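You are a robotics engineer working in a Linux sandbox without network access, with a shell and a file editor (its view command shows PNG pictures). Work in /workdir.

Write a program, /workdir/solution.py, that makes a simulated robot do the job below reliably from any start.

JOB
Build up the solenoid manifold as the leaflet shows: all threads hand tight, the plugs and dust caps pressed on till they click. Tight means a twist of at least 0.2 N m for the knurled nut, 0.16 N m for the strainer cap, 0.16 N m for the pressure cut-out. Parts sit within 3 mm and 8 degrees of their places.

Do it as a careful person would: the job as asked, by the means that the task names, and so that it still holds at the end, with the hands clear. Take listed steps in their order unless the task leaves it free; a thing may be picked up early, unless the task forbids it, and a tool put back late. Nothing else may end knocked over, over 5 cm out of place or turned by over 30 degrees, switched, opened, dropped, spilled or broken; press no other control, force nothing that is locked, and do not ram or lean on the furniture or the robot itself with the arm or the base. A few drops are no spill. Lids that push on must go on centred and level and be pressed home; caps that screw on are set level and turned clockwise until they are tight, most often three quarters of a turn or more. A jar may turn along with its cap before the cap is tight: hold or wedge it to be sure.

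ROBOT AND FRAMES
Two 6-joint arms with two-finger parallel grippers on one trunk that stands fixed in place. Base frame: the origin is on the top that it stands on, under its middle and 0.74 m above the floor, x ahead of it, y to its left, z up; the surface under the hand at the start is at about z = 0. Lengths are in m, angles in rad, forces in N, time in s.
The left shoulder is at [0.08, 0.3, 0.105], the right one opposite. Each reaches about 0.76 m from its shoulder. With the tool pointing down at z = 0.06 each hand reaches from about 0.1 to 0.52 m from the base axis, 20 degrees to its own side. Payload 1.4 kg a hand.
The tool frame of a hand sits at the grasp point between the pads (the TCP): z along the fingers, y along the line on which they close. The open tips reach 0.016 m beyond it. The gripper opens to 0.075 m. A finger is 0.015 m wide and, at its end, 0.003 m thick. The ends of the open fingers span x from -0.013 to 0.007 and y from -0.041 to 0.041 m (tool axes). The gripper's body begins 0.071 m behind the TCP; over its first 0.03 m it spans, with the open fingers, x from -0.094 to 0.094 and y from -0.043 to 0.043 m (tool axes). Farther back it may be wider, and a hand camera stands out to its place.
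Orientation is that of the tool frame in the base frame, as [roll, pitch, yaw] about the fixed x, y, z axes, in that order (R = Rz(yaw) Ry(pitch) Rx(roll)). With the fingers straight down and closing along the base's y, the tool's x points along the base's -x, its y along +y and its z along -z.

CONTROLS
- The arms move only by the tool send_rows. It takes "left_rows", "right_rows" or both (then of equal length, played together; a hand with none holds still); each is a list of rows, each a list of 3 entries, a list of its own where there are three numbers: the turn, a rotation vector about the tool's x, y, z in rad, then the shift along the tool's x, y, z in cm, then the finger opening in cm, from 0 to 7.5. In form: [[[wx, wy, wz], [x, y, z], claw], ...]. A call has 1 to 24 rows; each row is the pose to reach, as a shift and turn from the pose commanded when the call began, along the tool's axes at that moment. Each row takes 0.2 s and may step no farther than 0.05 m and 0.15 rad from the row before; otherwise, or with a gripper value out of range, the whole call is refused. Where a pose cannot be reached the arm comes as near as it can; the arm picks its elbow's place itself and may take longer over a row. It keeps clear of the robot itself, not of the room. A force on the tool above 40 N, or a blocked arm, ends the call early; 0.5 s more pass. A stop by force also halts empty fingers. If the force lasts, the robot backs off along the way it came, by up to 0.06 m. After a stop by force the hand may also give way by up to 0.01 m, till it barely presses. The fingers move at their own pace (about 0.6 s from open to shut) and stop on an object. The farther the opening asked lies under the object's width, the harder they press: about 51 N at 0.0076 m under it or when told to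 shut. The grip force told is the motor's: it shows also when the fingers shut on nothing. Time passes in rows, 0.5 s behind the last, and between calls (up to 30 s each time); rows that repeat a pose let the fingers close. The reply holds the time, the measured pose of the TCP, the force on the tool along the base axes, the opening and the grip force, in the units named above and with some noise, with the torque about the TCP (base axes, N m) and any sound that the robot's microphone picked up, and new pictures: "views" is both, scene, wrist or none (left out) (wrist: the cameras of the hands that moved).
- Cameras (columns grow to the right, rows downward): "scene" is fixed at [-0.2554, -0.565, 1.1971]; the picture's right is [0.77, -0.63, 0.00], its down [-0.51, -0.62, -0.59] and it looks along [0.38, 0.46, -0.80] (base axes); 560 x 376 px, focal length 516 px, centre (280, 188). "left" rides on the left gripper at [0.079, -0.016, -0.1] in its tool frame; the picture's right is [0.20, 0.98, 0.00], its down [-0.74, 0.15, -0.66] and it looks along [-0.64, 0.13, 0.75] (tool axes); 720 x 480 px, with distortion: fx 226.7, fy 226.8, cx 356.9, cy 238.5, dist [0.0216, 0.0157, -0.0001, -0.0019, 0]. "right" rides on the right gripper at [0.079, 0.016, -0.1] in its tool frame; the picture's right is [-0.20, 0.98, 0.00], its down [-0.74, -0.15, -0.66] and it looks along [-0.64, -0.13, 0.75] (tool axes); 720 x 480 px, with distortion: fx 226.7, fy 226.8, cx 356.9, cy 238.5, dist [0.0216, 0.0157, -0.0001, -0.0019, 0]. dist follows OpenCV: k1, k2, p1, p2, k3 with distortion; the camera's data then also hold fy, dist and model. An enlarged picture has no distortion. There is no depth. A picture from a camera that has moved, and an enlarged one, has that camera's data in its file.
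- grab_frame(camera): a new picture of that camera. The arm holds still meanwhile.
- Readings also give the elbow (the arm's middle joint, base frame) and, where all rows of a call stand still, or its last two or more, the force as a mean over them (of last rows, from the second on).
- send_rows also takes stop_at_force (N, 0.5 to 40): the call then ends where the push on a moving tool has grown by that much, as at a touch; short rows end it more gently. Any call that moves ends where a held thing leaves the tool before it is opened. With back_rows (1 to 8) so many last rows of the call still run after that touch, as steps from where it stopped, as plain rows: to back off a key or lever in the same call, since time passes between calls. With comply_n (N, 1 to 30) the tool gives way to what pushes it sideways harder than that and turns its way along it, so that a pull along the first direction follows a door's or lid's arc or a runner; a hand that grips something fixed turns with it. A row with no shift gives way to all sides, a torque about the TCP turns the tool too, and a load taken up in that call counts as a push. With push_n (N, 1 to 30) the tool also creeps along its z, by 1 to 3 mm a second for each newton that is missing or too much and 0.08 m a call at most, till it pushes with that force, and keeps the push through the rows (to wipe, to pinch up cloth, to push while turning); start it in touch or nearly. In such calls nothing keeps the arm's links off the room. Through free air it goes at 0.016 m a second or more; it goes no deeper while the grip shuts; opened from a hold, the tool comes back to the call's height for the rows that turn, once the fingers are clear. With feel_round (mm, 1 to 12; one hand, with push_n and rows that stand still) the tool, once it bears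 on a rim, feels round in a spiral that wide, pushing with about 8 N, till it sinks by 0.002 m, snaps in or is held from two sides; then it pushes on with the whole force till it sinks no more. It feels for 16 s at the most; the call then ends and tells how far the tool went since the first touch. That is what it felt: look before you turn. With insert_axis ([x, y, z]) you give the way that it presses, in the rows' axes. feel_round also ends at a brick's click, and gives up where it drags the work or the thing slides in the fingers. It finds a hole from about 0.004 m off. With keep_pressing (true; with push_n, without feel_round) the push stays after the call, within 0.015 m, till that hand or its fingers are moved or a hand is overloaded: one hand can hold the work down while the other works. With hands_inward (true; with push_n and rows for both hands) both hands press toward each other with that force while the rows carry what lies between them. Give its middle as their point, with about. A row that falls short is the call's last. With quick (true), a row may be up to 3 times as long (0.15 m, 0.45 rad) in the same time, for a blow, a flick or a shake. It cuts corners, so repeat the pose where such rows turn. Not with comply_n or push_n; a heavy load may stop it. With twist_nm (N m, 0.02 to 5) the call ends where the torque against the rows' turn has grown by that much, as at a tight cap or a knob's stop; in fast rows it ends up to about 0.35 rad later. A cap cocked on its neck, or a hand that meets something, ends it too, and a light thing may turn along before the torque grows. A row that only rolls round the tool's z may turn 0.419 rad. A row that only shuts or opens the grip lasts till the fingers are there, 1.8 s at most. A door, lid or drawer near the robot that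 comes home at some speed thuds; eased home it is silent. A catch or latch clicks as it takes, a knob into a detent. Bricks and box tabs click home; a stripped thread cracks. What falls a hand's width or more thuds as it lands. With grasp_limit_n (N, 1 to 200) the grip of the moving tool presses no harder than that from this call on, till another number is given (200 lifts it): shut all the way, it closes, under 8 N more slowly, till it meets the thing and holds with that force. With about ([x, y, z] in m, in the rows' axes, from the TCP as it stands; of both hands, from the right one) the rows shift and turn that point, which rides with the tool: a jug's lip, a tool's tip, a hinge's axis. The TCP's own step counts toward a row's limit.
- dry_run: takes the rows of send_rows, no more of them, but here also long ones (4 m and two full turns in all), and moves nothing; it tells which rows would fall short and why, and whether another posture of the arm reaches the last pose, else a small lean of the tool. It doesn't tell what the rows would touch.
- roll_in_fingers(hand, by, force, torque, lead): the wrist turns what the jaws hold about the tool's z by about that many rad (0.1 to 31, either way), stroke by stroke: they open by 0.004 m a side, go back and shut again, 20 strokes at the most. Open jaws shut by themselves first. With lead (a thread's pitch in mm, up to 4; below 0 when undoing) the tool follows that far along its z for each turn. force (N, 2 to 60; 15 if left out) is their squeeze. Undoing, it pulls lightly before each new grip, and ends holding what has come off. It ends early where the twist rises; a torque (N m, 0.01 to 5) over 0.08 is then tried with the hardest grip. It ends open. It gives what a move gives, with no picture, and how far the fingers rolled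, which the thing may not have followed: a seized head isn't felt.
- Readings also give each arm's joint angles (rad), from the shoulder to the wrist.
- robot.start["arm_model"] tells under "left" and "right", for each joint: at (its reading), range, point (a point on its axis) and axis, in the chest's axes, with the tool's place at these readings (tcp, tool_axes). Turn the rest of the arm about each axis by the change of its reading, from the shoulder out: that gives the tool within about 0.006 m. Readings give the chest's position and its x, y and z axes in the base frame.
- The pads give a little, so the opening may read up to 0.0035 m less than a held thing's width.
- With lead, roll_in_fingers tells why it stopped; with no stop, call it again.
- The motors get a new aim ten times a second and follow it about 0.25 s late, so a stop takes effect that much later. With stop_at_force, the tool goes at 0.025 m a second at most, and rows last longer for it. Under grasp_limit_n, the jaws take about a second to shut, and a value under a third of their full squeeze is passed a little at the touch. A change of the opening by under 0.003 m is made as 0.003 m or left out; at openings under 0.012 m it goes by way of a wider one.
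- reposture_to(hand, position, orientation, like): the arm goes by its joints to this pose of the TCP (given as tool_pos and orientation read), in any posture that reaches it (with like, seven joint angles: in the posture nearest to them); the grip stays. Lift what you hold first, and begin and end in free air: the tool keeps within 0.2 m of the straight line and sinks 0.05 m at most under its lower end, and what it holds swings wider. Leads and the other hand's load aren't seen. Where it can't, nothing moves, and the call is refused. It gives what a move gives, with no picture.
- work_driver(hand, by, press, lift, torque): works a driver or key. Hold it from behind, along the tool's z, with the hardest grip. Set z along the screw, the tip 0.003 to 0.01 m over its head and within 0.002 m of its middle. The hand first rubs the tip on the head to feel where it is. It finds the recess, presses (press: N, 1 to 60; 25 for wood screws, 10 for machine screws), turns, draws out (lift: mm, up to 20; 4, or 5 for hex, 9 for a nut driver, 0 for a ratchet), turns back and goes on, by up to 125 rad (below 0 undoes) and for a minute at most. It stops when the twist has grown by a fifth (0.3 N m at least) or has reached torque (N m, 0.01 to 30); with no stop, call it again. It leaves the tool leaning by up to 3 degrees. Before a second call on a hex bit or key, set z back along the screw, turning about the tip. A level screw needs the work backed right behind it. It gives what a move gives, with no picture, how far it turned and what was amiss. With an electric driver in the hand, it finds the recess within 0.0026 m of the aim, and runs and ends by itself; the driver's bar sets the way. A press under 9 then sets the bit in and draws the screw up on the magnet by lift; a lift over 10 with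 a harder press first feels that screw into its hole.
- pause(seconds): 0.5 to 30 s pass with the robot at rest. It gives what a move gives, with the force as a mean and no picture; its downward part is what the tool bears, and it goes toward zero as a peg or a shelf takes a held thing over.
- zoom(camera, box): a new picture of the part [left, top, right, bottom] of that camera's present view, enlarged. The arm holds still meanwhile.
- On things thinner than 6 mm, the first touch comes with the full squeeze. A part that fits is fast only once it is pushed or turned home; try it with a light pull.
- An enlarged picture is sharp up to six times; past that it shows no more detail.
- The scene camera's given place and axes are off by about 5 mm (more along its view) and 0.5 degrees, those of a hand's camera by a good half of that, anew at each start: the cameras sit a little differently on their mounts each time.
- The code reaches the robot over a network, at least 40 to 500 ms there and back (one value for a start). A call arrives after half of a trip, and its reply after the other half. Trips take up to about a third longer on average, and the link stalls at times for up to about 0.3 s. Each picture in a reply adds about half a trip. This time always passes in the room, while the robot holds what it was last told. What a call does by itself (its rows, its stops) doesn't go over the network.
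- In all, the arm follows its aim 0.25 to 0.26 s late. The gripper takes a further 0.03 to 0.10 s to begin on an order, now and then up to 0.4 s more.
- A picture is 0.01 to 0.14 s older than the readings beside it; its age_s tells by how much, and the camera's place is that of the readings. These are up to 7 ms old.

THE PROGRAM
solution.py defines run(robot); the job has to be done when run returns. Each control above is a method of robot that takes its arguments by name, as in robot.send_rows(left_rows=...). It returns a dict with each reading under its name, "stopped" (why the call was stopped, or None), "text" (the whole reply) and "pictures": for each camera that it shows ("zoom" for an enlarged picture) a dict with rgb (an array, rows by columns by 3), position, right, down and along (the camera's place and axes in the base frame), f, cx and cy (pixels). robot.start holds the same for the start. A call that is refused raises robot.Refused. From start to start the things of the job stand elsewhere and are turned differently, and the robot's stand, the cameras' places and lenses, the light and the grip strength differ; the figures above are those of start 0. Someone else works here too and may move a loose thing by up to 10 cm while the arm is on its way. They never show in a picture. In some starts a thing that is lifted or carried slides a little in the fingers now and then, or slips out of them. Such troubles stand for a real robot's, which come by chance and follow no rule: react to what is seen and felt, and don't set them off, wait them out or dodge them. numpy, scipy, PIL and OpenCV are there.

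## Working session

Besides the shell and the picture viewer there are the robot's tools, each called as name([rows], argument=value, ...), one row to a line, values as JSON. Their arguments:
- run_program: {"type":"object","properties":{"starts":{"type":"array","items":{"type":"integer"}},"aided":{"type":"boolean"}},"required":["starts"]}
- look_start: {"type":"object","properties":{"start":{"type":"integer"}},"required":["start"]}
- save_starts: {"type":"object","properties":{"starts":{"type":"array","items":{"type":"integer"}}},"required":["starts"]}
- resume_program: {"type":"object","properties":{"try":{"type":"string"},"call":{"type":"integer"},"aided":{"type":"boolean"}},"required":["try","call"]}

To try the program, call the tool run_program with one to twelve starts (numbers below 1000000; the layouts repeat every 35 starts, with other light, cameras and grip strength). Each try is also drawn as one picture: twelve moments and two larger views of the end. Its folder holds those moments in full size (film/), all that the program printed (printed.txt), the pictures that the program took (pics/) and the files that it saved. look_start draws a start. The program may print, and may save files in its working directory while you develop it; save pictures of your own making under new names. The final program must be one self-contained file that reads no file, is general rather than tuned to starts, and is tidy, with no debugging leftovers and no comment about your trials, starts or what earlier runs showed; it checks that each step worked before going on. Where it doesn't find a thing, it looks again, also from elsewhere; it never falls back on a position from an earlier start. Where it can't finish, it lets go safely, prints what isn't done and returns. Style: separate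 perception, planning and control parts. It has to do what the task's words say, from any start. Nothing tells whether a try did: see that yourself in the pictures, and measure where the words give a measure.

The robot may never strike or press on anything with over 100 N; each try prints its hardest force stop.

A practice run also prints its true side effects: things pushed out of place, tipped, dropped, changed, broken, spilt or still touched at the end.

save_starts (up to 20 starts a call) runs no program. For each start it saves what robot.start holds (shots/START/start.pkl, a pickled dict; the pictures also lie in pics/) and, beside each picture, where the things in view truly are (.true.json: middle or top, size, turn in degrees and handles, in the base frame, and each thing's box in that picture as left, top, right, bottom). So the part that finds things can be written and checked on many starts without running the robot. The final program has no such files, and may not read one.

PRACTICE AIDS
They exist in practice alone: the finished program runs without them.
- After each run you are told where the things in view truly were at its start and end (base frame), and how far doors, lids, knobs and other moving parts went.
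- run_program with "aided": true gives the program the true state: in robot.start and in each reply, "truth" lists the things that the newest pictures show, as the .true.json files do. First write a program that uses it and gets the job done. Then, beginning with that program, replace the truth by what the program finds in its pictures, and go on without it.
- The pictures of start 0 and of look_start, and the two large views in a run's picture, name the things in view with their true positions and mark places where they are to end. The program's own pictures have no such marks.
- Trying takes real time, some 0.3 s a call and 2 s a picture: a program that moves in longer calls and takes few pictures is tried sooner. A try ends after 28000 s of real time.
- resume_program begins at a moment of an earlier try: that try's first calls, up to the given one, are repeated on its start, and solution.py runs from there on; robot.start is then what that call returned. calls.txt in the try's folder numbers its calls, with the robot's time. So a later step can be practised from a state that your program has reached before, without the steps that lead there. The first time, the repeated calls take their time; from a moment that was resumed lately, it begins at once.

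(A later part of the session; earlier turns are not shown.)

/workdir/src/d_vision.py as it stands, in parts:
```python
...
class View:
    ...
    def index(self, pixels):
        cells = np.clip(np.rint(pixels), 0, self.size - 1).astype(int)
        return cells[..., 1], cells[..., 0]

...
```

run_program(starts=[0,1,5], aided=true)

```text
start 0: the program ran to its end; ended at 1688 s after 868 calls; force stops 0; side effects: none; picture: runs/015_start0/film.png
truly, at the start (base frame, m): seal ring middle [0.221, 0.168, 0.004], turned 94.0 degrees; valve coil middle [0.174, 0.244, 0.02], turned -83.0 degrees; seal ring middle [0.328, 0.429, 0.004], turned 26.0 degrees; valve coil middle [0.252, 0.263, 0.02], turned 174.0 degrees; seal ring middle [0.377, 0.496, 0.004], turned 117.0 degrees; valve coil middle [0.451, 0.272, 0.02], turned -176.0 degrees; mesh strainer middle [0.502, 0.408, 0.024], turned 157.0 degrees; knurled nut middle [0.087, 0.135, 0.008], turned 127.0 degrees; coil plug middle [0.244, 0.093, 0.013], turned -1.0 degrees; knurled nut middle [0.145, 0.039, 0.008], turned -115.0 degrees; coil plug middle [0.357, 0.045, 0.021], turned 24.0 degrees; knurled nut middle [0.457, 0.031, 0.008], turned 108.0 degrees; coil plug middle [0.181, -0.092, 0.013], turned 8.0 degrees; strainer cap middle [0.275, 0.642, 0.014], turned -152.0 degrees; pressure cut-out middle [0.227, -0.3, 0.013], turned -18.0 degrees; dust cap middle [0.458, 0.095, 0.008], turned -158.0 degrees
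truly, at the end (base frame, m): seal ring middle [0.337, 0.239, 0.052], turned 131.0 degrees; valve coil middle [0.243, 0.184, 0.02], turned 28.0 degrees; seal ring middle [0.33, 0.167, 0.052], turned -10.0 degrees; valve coil middle [0.19, 0.256, 0.02], turned 47.0 degrees; seal ring middle [0.322, 0.096, 0.052], turned 77.0 degrees; valve coil middle [0.305, 0.098, 0.076], turned -97.0 degrees; knurled nut middle [0.322, 0.096, 0.106], turned 104.0 degrees; coil plug middle [0.283, 0.207, 0.013], turned -51.0 degrees; knurled nut middle [0.33, 0.167, 0.106], turned -132.0 degrees; coil plug middle [0.357, 0.045, 0.021], turned 24.0 degrees; knurled nut middle [0.338, 0.239, 0.106], turned -49.0 degrees; coil plug middle [0.181, -0.092, 0.013], turned 8.0 degrees; strainer cap middle [0.346, 0.314, 0.092], turned -127.0 degrees; pressure cut-out middle [0.313, 0.02, 0.088], turned -121.0 degrees; dust cap middle [0.408, 0.308, 0.065], turned -55.0 degrees; dust cap middle [0.375, 0.013, 0.065], turned 164.0 degrees
missing []
seated mesh strainer [-148.    -0.4   52.8]
seated red dust cap [-148.    61.6   57.9]
trouble there is no free way
seated blue dust cap [147.9  61.8  57.8]
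seated strainer cap [-147.6   -0.3   78.9]
held part not confirmed
held part not confirmed
seated pressure cut-out [148.4   0.1  66.1]
seated seal ring [-71.5  -1.9  53.1]
seated seal ring [ 0.4 -1.6 52.5]
seated seal ring [72.4 -1.4 53.1]
trouble stopped in row 7 (left hand): the held thing left the tool; the commanded pose i
trouble the green coil is not where it was
seated red coil [71.9  0.1 56. ]
seated knurled nut [-71.5  -0.   98.5]
seated knurled nut [ 0.4 -0.3 99. ]
seated knurled nut [72.8 -0.5 99.9]
held part not confirmed
held part not confirmed
seated coil plug [-72.  -39.   54.7]
ds: raise Trouble("no plan")
                  ^^^^^^^^^^^^^^^^^^^^^^^^
<run_path>.Trouble: no plan

ds: raise Trouble("no plan")
                  ^^^^^^^^^^^^^^^^^^^^^^^^
<run_path>.Trouble: no plan

start 1: the program ran to its end; ended at 1484 s after 770 calls; force stops 0; side effects: none; picture: runs/015_start1/film.png
truly, at the start (base frame, m): seal ring middle [0.477, 0.228, 0.004], turned -22.0 degrees; valve coil middle [0.575, 0.507, 0.02], turned -57.0 degrees; seal ring middle [0.236, 0.226, 0.004], turned 49.0 degrees; valve coil middle [0.142, 0.558, 0.02], turned 123.0 degrees; seal ring middle [0.376, 0.484, 0.004], turned -51.0 degrees; valve coil middle [0.275, 0.318, 0.02], turned 66.0 degrees; mesh strainer middle [0.305, 0.449, 0.024], turned 103.0 degrees; knurled nut middle [0.178, -0.14, 0.008], turned -155.0 degrees; coil plug middle [0.316, -0.234, 0.013], turned -144.0 degrees; coil plug middle [0.142, -0.005, 0.013], turned -18.0 degrees; knurled nut middle [0.376, -0.401, 0.008], turned -133.0 degrees; coil plug middle [0.314, -0.302, 0.013], turned -42.0 degrees; strainer cap middle [0.423, 0.404, 0.014], turned -5.0 degrees; pressure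 cut-out middle [0.235, 0.019, 0.013], turned -163.0 degrees; dust cap middle [0.4, -0.187, 0.008], turned 125.0 degrees; plug holder middle [0.261, -0.215, 0.011], turned -99.0 degrees
truly, at the end (base frame, m): seal ring middle [0.337, 0.097, 0.052], turned -43.0 degrees; valve coil middle [0.332, 0.171, 0.068], turned -100.0 degrees; seal ring middle [0.236, 0.225, 0.004], turned 50.0 degrees; valve coil middle [0.142, 0.558, 0.02], turned 123.0 degrees; seal ring middle [0.325, 0.026, 0.052], turned 113.0 degrees; valve coil middle [0.309, 0.028, 0.076], turned -100.0 degrees; mesh strainer middle [0.36, 0.243, 0.076], turned 66.0 degrees; knurled nut middle [0.348, 0.168, 0.106], turned -66.0 degrees; coil plug middle [0.269, 0.107, 0.014], turned -99.0 degrees; knurled nut middle [0.503, -0.203, 0.008], turned 48.0 degrees; coil plug middle [0.304, 0.175, 0.083], turned -99.0 degrees; knurled nut middle [0.376, -0.401, 0.008], turned -133.0 degrees; coil plug middle [0.28, 0.033, 0.091], turned -99.0 degrees; strainer cap middle [0.361, 0.243, 0.092], turned 57.0 degrees; pressure cut-out middle [0.313, -0.049, 0.088], turned -145.0 degrees; dust cap middle [0.397, -0.188, 0.008], turned 126.0 degrees
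missing ['red dust cap', 'blue dust cap', 'green coil', 'knurled nut', 'knurled nut']
seated mesh strainer [-147.9   -0.5   52.8]
lg.norm(world.frame(part)[:3, 3] - goal.frame[:3, 3]))
ValueError: min() iterable argument is empty

lg.norm(world.frame(part)[:3, 3] - goal.frame[:3, 3]))
ValueError: min() iterable argument is empty

seated strainer cap [-147.8   -0.2   78.4]
seated pressure cut-out [148.    0.1  66. ]
trouble stopped in row 2 (left hand): the held thing left the tool; the commanded pose i
seated seal ring [ 0.  -1.9 52.1]
seated seal ring [70.8  0.8 52. ]
held part not confirmed
seated blue coil [-71.9   0.5  47.6]
lg.norm(world.frame(part)[:3, 3] - goal.frame[:3, 3]))
ValueError: min() iterable argument is empty

seated red coil [71.9  0.2 56.1]
seated knurled nut [-71.5  -0.1  98.5]
lg.norm(world.frame(part)[:3, 3] - goal.frame[:3, 3]))
ValueError: min() iterable argument is empty

lg.norm(world.frame(part)[:3, 3] - goal.frame[:3, 3]))
ValueError: min() iterable argument is empty

held part not confirmed
held part not confirmed
held part not confirmed
seated coil plug [-72. -39.  65.]
held part not confirmed
held part not confirmed
held part not confirmed
seated coil plug [  0.  -39.   55.3]
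held part not confirmed
held part not confirmed
seated coil plug [ 71.8 -38.9  72.2]

start 5: the program ran to its end; ended at 1141 s after 655 calls; force stops 0; side effects: none; picture: runs/015_start5/film.png
truly, at the start (base frame, m): seal ring middle [0.501, 0.482, 0.004], turned 78.0 degrees; valve coil middle [0.263, 0.527, 0.02], turned 118.0 degrees; seal ring middle [0.336, 0.503, 0.004], turned 175.0 degrees; valve coil middle [0.398, 0.629, 0.02], turned 5.0 degrees; seal ring middle [0.318, 0.597, 0.004], turned 1.0 degrees; valve coil middle [0.321, 0.688, 0.02], turned -8.0 degrees; mesh strainer middle [0.104, 0.594, 0.024], turned -123.0 degrees; knurled nut middle [0.37, -0.024, 0.008], turned -16.0 degrees; coil plug middle [0.201, 0.201, 0.013], turned -109.0 degrees; knurled nut middle [0.083, -0.064, 0.008], turned 171.0 degrees; coil plug middle [0.413, -0.136, 0.013], turned 31.0 degrees; knurled nut middle [0.251, -0.214, 0.008], turned -148.0 degrees; coil plug middle [0.339, -0.149, 0.013], turned 9.0 degrees; strainer cap middle [0.412, 0.516, 0.014], turned -177.0 degrees; pressure cut-out middle [0.278, 0.232, 0.013], turned -112.0 degrees; dust cap middle [0.104, 0.129, 0.008], turned -176.0 degrees
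truly, at the end (base frame, m): seal ring middle [0.226, 0.365, 0.004], turned -2.0 degrees; valve coil middle [0.334, 0.337, 0.076], turned -97.0 degrees; seal ring middle [0.35, 0.335, 0.052], turned 130.0 degrees; valve coil middle [0.325, 0.265, 0.068], turned -97.0 degrees; seal ring middle [0.332, 0.192, 0.052], turned -52.0 degrees; valve coil middle [0.321, 0.688, 0.02], turned -8.0 degrees; mesh strainer middle [0.104, 0.594, 0.024], turned -123.0 degrees; knurled nut middle [0.37, -0.024, 0.008], turned -16.0 degrees; coil plug middle [0.204, 0.203, 0.013], turned -108.0 degrees; knurled nut middle [0.341, 0.263, 0.106], turned -113.0 degrees; coil plug middle [0.289, 0.27, 0.083], turned -97.0 degrees; coil plug middle [0.27, 0.201, 0.014], turned -97.0 degrees; strainer cap middle [0.36, 0.41, 0.092], turned 98.0 degrees; pressure cut-out middle [0.152, 0.047, 0.013], turned -61.0 degrees; dust cap middle [0.421, 0.402, 0.065], turned -53.0 degrees; dust cap middle [0.384, 0.108, 0.065], turned -151.0 degrees
missing ['red coil', 'knurled nut']
trouble the mesh strainer is not where it was
seated red dust cap [-147.8   61.5   58.5]
seated blue dust cap [148.   61.9  57.9]
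seated strainer cap [-147.3    0.1   78.8]
trouble the arm fell short
seated seal ring [-71.5  -1.8  52.5]
trouble stopped in row 1 (left hand): the held thing left the tool; the commanded pose i
seated seal ring [72.5 -1.8 52.6]
seated blue coil [-72.1   0.1  56.2]
seated green coil [ 0.4 -0.1 48. ]
lg.norm(world.frame(part)[:3, 3] - goal.frame[:3, 3]))
ValueError: min() iterable argument is empty

trouble the knurled nut is not where it was
seated knurled nut [ 0.6  0.2 99.4]
lg.norm(world.frame(part)[:3, 3] - goal.frame[:3, 3]))
ValueError: min() iterable argument is empty

trouble the arm fell short
held part not confirmed
held part not confirmed
seated coil plug [  0.  -39.   69.4]
held part not confirmed
held part not confirmed
held part not confirmed
seated coil plug [ 72.  -39.   58.9]
```

```bash
cd /workdir; cat > tools/ops.sh <<'E'
#!/bin/bash
# ops.sh run name [n-th]: the log of one fit_on
awk -v name="$2" -v nth="${3:-1}" '/^== fit_on/{ if (index($0,name)) {c++; p=(c==nth)} else p=0 } /^  plan/{p=0} p' runs/$1/log.txt | grep -v -E "zoom|miss|arrive|fit (left|right) manifold" | awk '{ if ($0 ~ /send [lr] [0-9]+  gap/ && $0 !~ /stopped|sound|click|heard/) next; print}' | cut -c1-${W:-230}
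E
chmod +x tools/ops.sh; tools/ops.sh 015_start0 "red dust"; tools/ops.sh 015_start0 "strainer cap"
```

```text
== fit_on red dust cap
    fit left red dust cap q0.67 n175 s0.4 | -0.6 -0.2 0.6 -0.1 -0.2 -0.0
    fit left red dust cap q0.74 n124 s0.5 | 0.1 -0.1 -0.2 -0.1 -0.2 -0.1
    TRUTH dust cap [0.407, 0.307, 0.079] -55.0 0 [0.071, 0.087]
    AT look [ 0.2 -0.8 71.1] tilt [0.1 0.1] F [-1.3 -0.1 -0.5]
    AT hover [-0.2 -0.5 67.9] tilt [-0.1 -0. ] F [-1.4 -0.2  0.1]
    AT 63.5 [ 0.3 -0.8 65.3] tilt [0.  0.4] F [-5.6 -0.7 -2.7]
    fit left red dust cap q0.73 n124 s4.5 | 0.2 -0.2 0.4 -0.1 0.0 -0.0
    TRUTH dust cap [0.408, 0.308, 0.073] -55.0 0 [0.065, 0.082]
    AT look [-0.1 -0.8 65.5] tilt [-0.   0.4] F [-5.6 -0.7 -2.7]
    AT 60.5 [-0.  -0.1 62.9] tilt [-0.1  0.2] F [1.4 0.  1. ]
    fit left red dust cap q0.76 n123 s0.3 | -0.2 -0.1 0.2 0.0 -0.1 -0.0
    TRUTH dust cap [0.408, 0.308, 0.071] -55.0 0 [0.063, 0.079]
    AT look [-0.1 -0.2 62.9] tilt [-0.1  0.2] F [1.4 0.  1. ]
    AT 57.5 [ 0.3 -0.5 60.6] tilt [-0.1  0.1] F [0.9 0.5 1.3]
    AT 54.5 [ 0.6 -0.  57.9] tilt [-0.1  0.1] F [ 0.2 -0.5  0.8]
    AT 51.5 [ 0.4 -0.1 57.2] tilt [-0.1  0.1] F [2.7 0.2 3.5]
    AT 48.5 [ 0.3 -0.  57. ] tilt [-0.1  0.1] F [2.7 0.4 6.4]
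    AT 45.5 [ 0.1 -0.1 56.8] tilt [-0.   0.1] F [ 5.3 -0.1  8. ]
    AT 42.5 [ 0.4  0.  56.6] tilt [-0.  -0.3] F [ 2.4 -0.2  8.3]
    AT 39.5 [ 0.5  0.  56.5] tilt [ 0.1 -0.7] F [ 2.8 -0.5  8.8]
    AT 36.5 [ 0.4 -0.  56.3] tilt [ 0.1 -0.7] F [ 3.3  0.7 11.6]
    fit left red dust cap q0.78 n121 s0.9 | -0.1 -0.1 -0.1 -0.2 -0.1 -0.0
    TRUTH dust cap [0.408, 0.308, 0.065] -55.0 1 [0.057, 0.073]
    AT look [ 0.3 -0.  56.6] tilt [ 0.  -0.7] F [ 3.3  0.7 11.6]
    AT  [ 0.3 -0.  56.6] tilt [ 0.  -0.7] F [ 3.3  0.7 11.6]
    AT end [ 0.5 -0.4 60.7] tilt [-0.1 -0.2] F [-3.9  0.3 -1.1]
    fit left red dust cap q0.80 n143 s0.4 | -0.3 -0.0 -2.7 -0.2 -0.2 0.1
    TRUTH dust cap [0.408, 0.308, 0.065] -55.0 0 [0.057, 0.073]
## seated red dust cap [-148.    61.6   57.9]
== fit_on strainer cap
    fit left strainer cap q0.78 n385 s0.8 | -0.7 -0.2 0.1 0.1 0.2 0.1
    fit left strainer cap q0.80 n269 s1.1 | -0.2 0.1 0.4 0.0 0.1 0.0
    TRUTH mesh strainer [0.346, 0.314, 0.076] 157.0 0 [0.052, 0.1] ; strainer cap [0.346, 0.315, 0.105] 158.0 0 [0.091, 0.119]
    AT look [-0.4 -0.5 91.4] tilt [0.1 0.1] F [-0.8 -0.2 -1.5]
    AT hover [-0.1  0.4 88.7] tilt [0.1 0.1] F [-0.5 -0.4 -0.6]
    range -1.3999999999999986 1.3000000000000043 28
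    fit left strainer cap q0.81 n287 s2.0 | 0.1 -0.1 -0.1 0.0 0.3 0.0
    TRUTH mesh strainer [0.346, 0.314, 0.076] 157.0 0 [0.052, 0.1] ; strainer cap [0.347, 0.313, 0.1] -128.0 1 [0.087, 0.114]
    AT look [ 1.7  0.7 87.4] tilt [-0.5  0.4] F [ 1.9  0.4 -0.2]
    AT 86.5 [-0.2  2.1 87.8] tilt [-0.1 -0.5] F [0.8 0.  0.1]
    AT 84.0 [ 0.   1.  85.7] tilt [-0.2 -0.3] F [ 0.7 -0.2  0.1]
    AT 81.5 [ 0.7  0.2 83. ] tilt [-0.3 -0.1] F [-0.9  0.  -0.1]
    AT 79.0 [ 0.7  0.2 82.9] tilt [-0.3 -0.2] F [ 2.4 -0.1  3.7]
    fit left strainer cap q0.82 n282 s2.0 | -0.0 -0.3 0.1 0.1 -0.1 0.1
    TRUTH mesh strainer [0.346, 0.314, 0.076] 157.0 0 [0.052, 0.1] ; strainer cap [0.346, 0.314, 0.096] -127.0 0 [0.083, 0.11]
    AT look [ 0.6 -0.  83.1] tilt [-0.2 -0.2] F [ 2.4 -0.1  3.7]
    AT stroke [ 0.6 -0.  83.1] tilt [-0.2 -0.2] F [ 2.4 -0.1  3.7]
[171 280s] send l 24 {'twist_nm': 0.25} gap 35.2 g 24.3 F [0.7, 0.0, 0.2] T [0.12, -0.13, 0.08]  
    AT turned 2.69 [ 0.1  0.5 82.5] tilt [-0.5  0.1] F [0.7 0.  0.2]
    fit left strainer cap q0.81 n284 s1.2 | -0.1 0.4 0.2 0.1 -0.2 0.0
    TRUTH mesh strainer [0.346, 0.314, 0.076] 157.0 0 [0.052, 0.1] ; strainer cap [0.346, 0.314, 0.095] 79.0 0 [0.082, 0.109]
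    AT look [ 0.2 -0.2 81.9] tilt [-0.4  0.1] F [0.7 0.  0.2]
    AT  [ 0.2 -0.2 81.9] tilt [-0.4  0.1] F [0.7 0.  0.2]
[177 292s] send l 2 {'grasp_limit_n': 25} gap 35.0 g 25.1 F [2.9, 0.9, 2.3] T [-0.07, -0.1, 0.03]  
    AT stroke [-0.5 -0.  82.7] tilt [ 0.1 -0.1] F [2.9 0.9 2.3]
[178 297s] send l 23 {'twist_nm': 0.25} gap 35.0 g 24.2 F [1.2, -1.2, 1.7] T [0.18, -0.08, 0.03]  
    AT turned 2.68 [ 0.1  0.2 82.2] tilt [-0.2 -0.2] F [ 1.2 -1.2  1.7]
    fit left strainer cap q0.57 n288 s8.5 | -0.2 0.1 0.2 -1.4 -0.8 0.1
    TRUTH mesh strainer [0.346, 0.314, 0.076] 157.0 0 [0.052, 0.1] ; strainer cap [0.346, 0.314, 0.095] -75.0 0 [0.081, 0.108]
    AT look [ 0.3  0.2 82.1] tilt [-0.5 -0.4] F [ 1.2 -1.2  1.7]
    AT  [ 0.3  0.2 82.1] tilt [-0.5 -0.4] F [ 1.2 -1.2  1.7]
[184 309s] send l 2 {'grasp_limit_n': 25} gap 35.4 g 25.1 F [-0.4, 0.5, 0.0] T [0.05, 0.0, -0.03]  
    AT stroke [ 0.2  0.2 81.8] tilt [0.1 0. ] F [-0.4  0.5  0. ]
[185 315s] send l 24 {'twist_nm': 0.25} gap 35.2 g 25.1 F [2.1, -0.3, 1.5] T [0.06, 0.15, 0.07]  
    AT turned 2.68 [ 0.5 -0.1 81.1] tilt [-0.3 -0.1] F [ 2.1 -0.3  1.5]
    TRUTH mesh strainer [0.346, 0.314, 0.076] 157.0 0 [0.052, 0.1] ; strainer cap [0.346, 0.314, 0.094] 131.0 0 [0.081, 0.108]
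    AT look [ 0.6 -0.1 81.1] tilt [-0.3 -0.1] F [ 2.1 -0.3  1.5]
    AT  [ 0.6 -0.1 81.1] tilt [-0.3 -0.1] F [ 2.1 -0.3  1.5]
[190 325s] send l 2 {'grasp_limit_n': 25} gap 35.4 g 25.4 F [1.6, 0.6, 0.2] T [-0.05, -0.03, -0.02]  
    AT stroke [-0.2  0.  81.8] tilt [ 0.1 -0.1] F [1.6 0.6 0.2]
[191 330s] send l 23 {'twist_nm': 0.25} gap 35.4 g 25.2 F [0.6, -0.5, -1.1] T [0.14, -0.31, 0.06]  
    AT turned 2.68 [ 0.3 -0.1 81. ] tilt [-0.1 -0.2] F [ 0.6 -0.5 -1.1]
    TRUTH mesh strainer [0.346, 0.314, 0.076] 157.0 0 [0.052, 0.1] ; strainer cap [0.346, 0.314, 0.093] -22.0 0 [0.08, 0.107]
    AT look [ 0.3 -0.1 81. ] tilt [-0.1 -0.2] F [ 0.6 -0.5 -1.1]
    AT  [ 0.3 -0.1 81. ] tilt [-0.1 -0.2] F [ 0.6 -0.5 -1.1]
[197 342s] send l 2 {'grasp_limit_n': 25} gap 35.4 g 24.7 F [1.7, 0.3, 0.5] T [-0.03, -0.06, -0.02]  
    AT stroke [-0.1  0.  80.7] tilt [-0.  -0.3] F [1.7 0.3 0.5]
[198 347s] send l 24 {'twist_nm': 0.25} gap 35.4 g 24.8 F [1.9, -0.7, 2.7] T [-0.03, 0.08, 0.11]  
    AT turned 2.68 [ 0.9 -0.2 80. ] tilt [-0.3  0.1] F [ 1.9 -0.7  2.7]
    TRUTH mesh strainer [0.346, 0.314, 0.076] 157.0 0 [0.052, 0.1] ; strainer cap [0.346, 0.314, 0.093] -175.0 0 [0.079, 0.106]
    AT look [ 0.9 -0.3 80. ] tilt [-0.3  0.1] F [ 1.9 -0.7  2.7]
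    AT  [ 0.9 -0.3 80. ] tilt [-0.3  0.1] F [ 1.9 -0.7  2.7]
[204 358s] send l 2 {'grasp_limit_n': 25} gap 35.4 g 24.5 F [2.8, -0.1, 0.4] T [0.05, 0.32, -0.05]  
    AT stroke [-0.3  0.1 79.7] tilt [ 0.1 -0.6] F [ 2.8 -0.1  0.4]
[205 364s] send l 24 {'twist_nm': 0.25} gap 35.4 g 24.5 F [-0.2, 0.0, 0.1] T [0.06, -0.39, 0.04]  
    AT turned 2.68 [ 0.3 -0.6 79.3] tilt [-0.4 -0.3] F [-0.2  0.   0.1]
    TRUTH mesh strainer [0.346, 0.314, 0.076] 157.0 0 [0.052, 0.1] ; strainer cap [0.346, 0.314, 0.092] 31.0 0 [0.079, 0.106]
    AT look [ 0.3 -0.4 79.3] tilt [-0.4 -0.3] F [-0.2  0.   0.1]
    AT  [ 0.3 -0.4 79.3] tilt [-0.4 -0.3] F [-0.2  0.   0.1]
[211 375s] send l 2 {'grasp_limit_n': 25} gap 35.2 g 25.6 F [1.2, -0.6, 0.5] T [0.02, 0.03, 0.04]  
    AT stroke [-0.2  0.1 79.6] tilt [ 0.1 -0.3] F [ 1.2 -0.6  0.5]
[212 381s] send l 24 {'twist_nm': 0.25} gap 35.2 g 25.1 F [-0.3, -0.6, 0.1] T [0.11, -0.14, -0.06] stopped in row 23 (left hand): the torque grew by the amount asked; the commanded pose is now the measured one 
    AT turned 2.65 [-0.2 -0.4 78.9] tilt [-0.4 -0.4] F [-0.3 -0.6  0.1]
    TRUTH mesh strainer [0.346, 0.314, 0.076] 157.0 0 [0.052, 0.1] ; strainer cap [0.346, 0.314, 0.092] -121.0 0 [0.078, 0.105]
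    AT look [-0.1 -0.4 78.9] tilt [-0.4 -0.4] F [-0.3 -0.6  0.1]
    AT  [-0.1 -0.4 78.9] tilt [-0.4 -0.4] F [-0.3 -0.6  0.1]
    TRUTH mesh strainer [0.346, 0.314, 0.076] 157.0 0 [0.052, 0.1] ; strainer cap [0.346, 0.314, 0.092] -123.0 0 [0.078, 0.105]
    AT look [ 0.7 -0.1 79. ] tilt [-0.3 -0.2] F [-0.9  0.3  0.2]
    AT  [ 0.7 -0.1 79. ] tilt [-0.3 -0.2] F [-0.9  0.3  0.2]
[219 393s] send l 2 {'grasp_limit_n': 25} gap 35.2 g 25.0 F [1.9, -0.4, 0.6] T [0.05, 0.2, -0.07]  
    AT stroke [ 0.8 -0.1 78.5] tilt [-0.1  0.1] F [ 1.9 -0.4  0.6]
[220 395s] send l 24 {'twist_nm': 0.25} gap 35.4 g 25.4 F [-2.3, 0.8, -0.3] T [-0.07, -0.12, -0.33] stopped in row 3 (left hand): the torque grew by the amount asked; the commanded pose is now the measured one 
    AT turned 0.08 [ 3.   0.1 78.9] tilt [-0.5  0. ] F [-2.3  0.8 -0.3]
    TRUTH mesh strainer [0.346, 0.314, 0.076] 157.0 0 [0.052, 0.1] ; strainer cap [0.346, 0.314, 0.092] -126.0 0 [0.078, 0.105]
    AT look [ 2.7 -0.2 79.5] tilt [-0.4 -0. ] F [-2.3  0.8 -0.3]
    AT  [ 2.7 -0.2 79.5] tilt [-0.4 -0. ] F [-2.3  0.8 -0.3]
    TRUTH mesh strainer [0.346, 0.314, 0.076] 157.0 0 [0.052, 0.1] ; strainer cap [0.346, 0.314, 0.092] -127.0 0 [0.078, 0.105]
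    AT look [ 1.6 -0.4 79.3] tilt [-0.5 -0. ] F [-2.6 -0.8  0.3]
    AT  [ 1.6 -0.4 79.3] tilt [-0.5 -0. ] F [-2.6 -0.8  0.3]
    TRUTH mesh strainer [0.346, 0.314, 0.076] 157.0 0 [0.052, 0.1] ; strainer cap [0.346, 0.314, 0.092] -128.0 0 [0.078, 0.105]
    AT look [ 1.5 -0.4 79.3] tilt [-0.5  0. ] F [-2.  -1.6  0.1]
    AT  [ 1.5 -0.4 79.3] tilt [-0.5  0. ] F [-2.  -1.6  0.1]
    TRUTH mesh strainer [0.346, 0.314, 0.076] 157.0 0 [0.052, 0.1] ; strainer cap [0.346, 0.314, 0.092] -128.0 0 [0.078, 0.105]
    AT look [ 0.6 -0.3 79.5] tilt [-0.2 -0.1] F [-2.   0.1 -0.3]
    AT  [ 0.6 -0.3 79.5] tilt [-0.2 -0.1] F [-2.   0.1 -0.3]
    TRUTH mesh strainer [0.346, 0.314, 0.076] 157.0 0 [0.052, 0.1] ; strainer cap [0.346, 0.314, 0.092] -127.0 0 [0.078, 0.105]
    AT look [ 0.4 -0.3 79.5] tilt [-0.2 -0.1] F [-2.   1.3  0.6]
    AT  [ 0.4 -0.3 79.5] tilt [-0.2 -0.1] F [-2.   1.3  0.6]
    TRUTH mesh strainer [0.346, 0.314, 0.076] 157.0 0 [0.052, 0.1] ; strainer cap [0.346, 0.314, 0.092] -128.0 0 [0.078, 0.105]
    AT look [-0.4  0.2 79.8] tilt [ 0.1 -0.2] F [-1.2  0.1  1.5]
    AT end [-0.4  0.2 79.8] tilt [ 0.1 -0.2] F [-1.2  0.1  1.5]
    fit left strainer cap q0.82 n303 s0.4 | -0.4 -0.6 -0.6 -0.2 -0.0 0.1
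    TRUTH mesh strainer [0.346, 0.314, 0.076] 157.0 0 [0.052, 0.1] ; strainer cap [0.346, 0.314, 0.092] -127.0 0 [0.078, 0.105]
## seated strainer cap [-147.6   -0.3   78.9]
```

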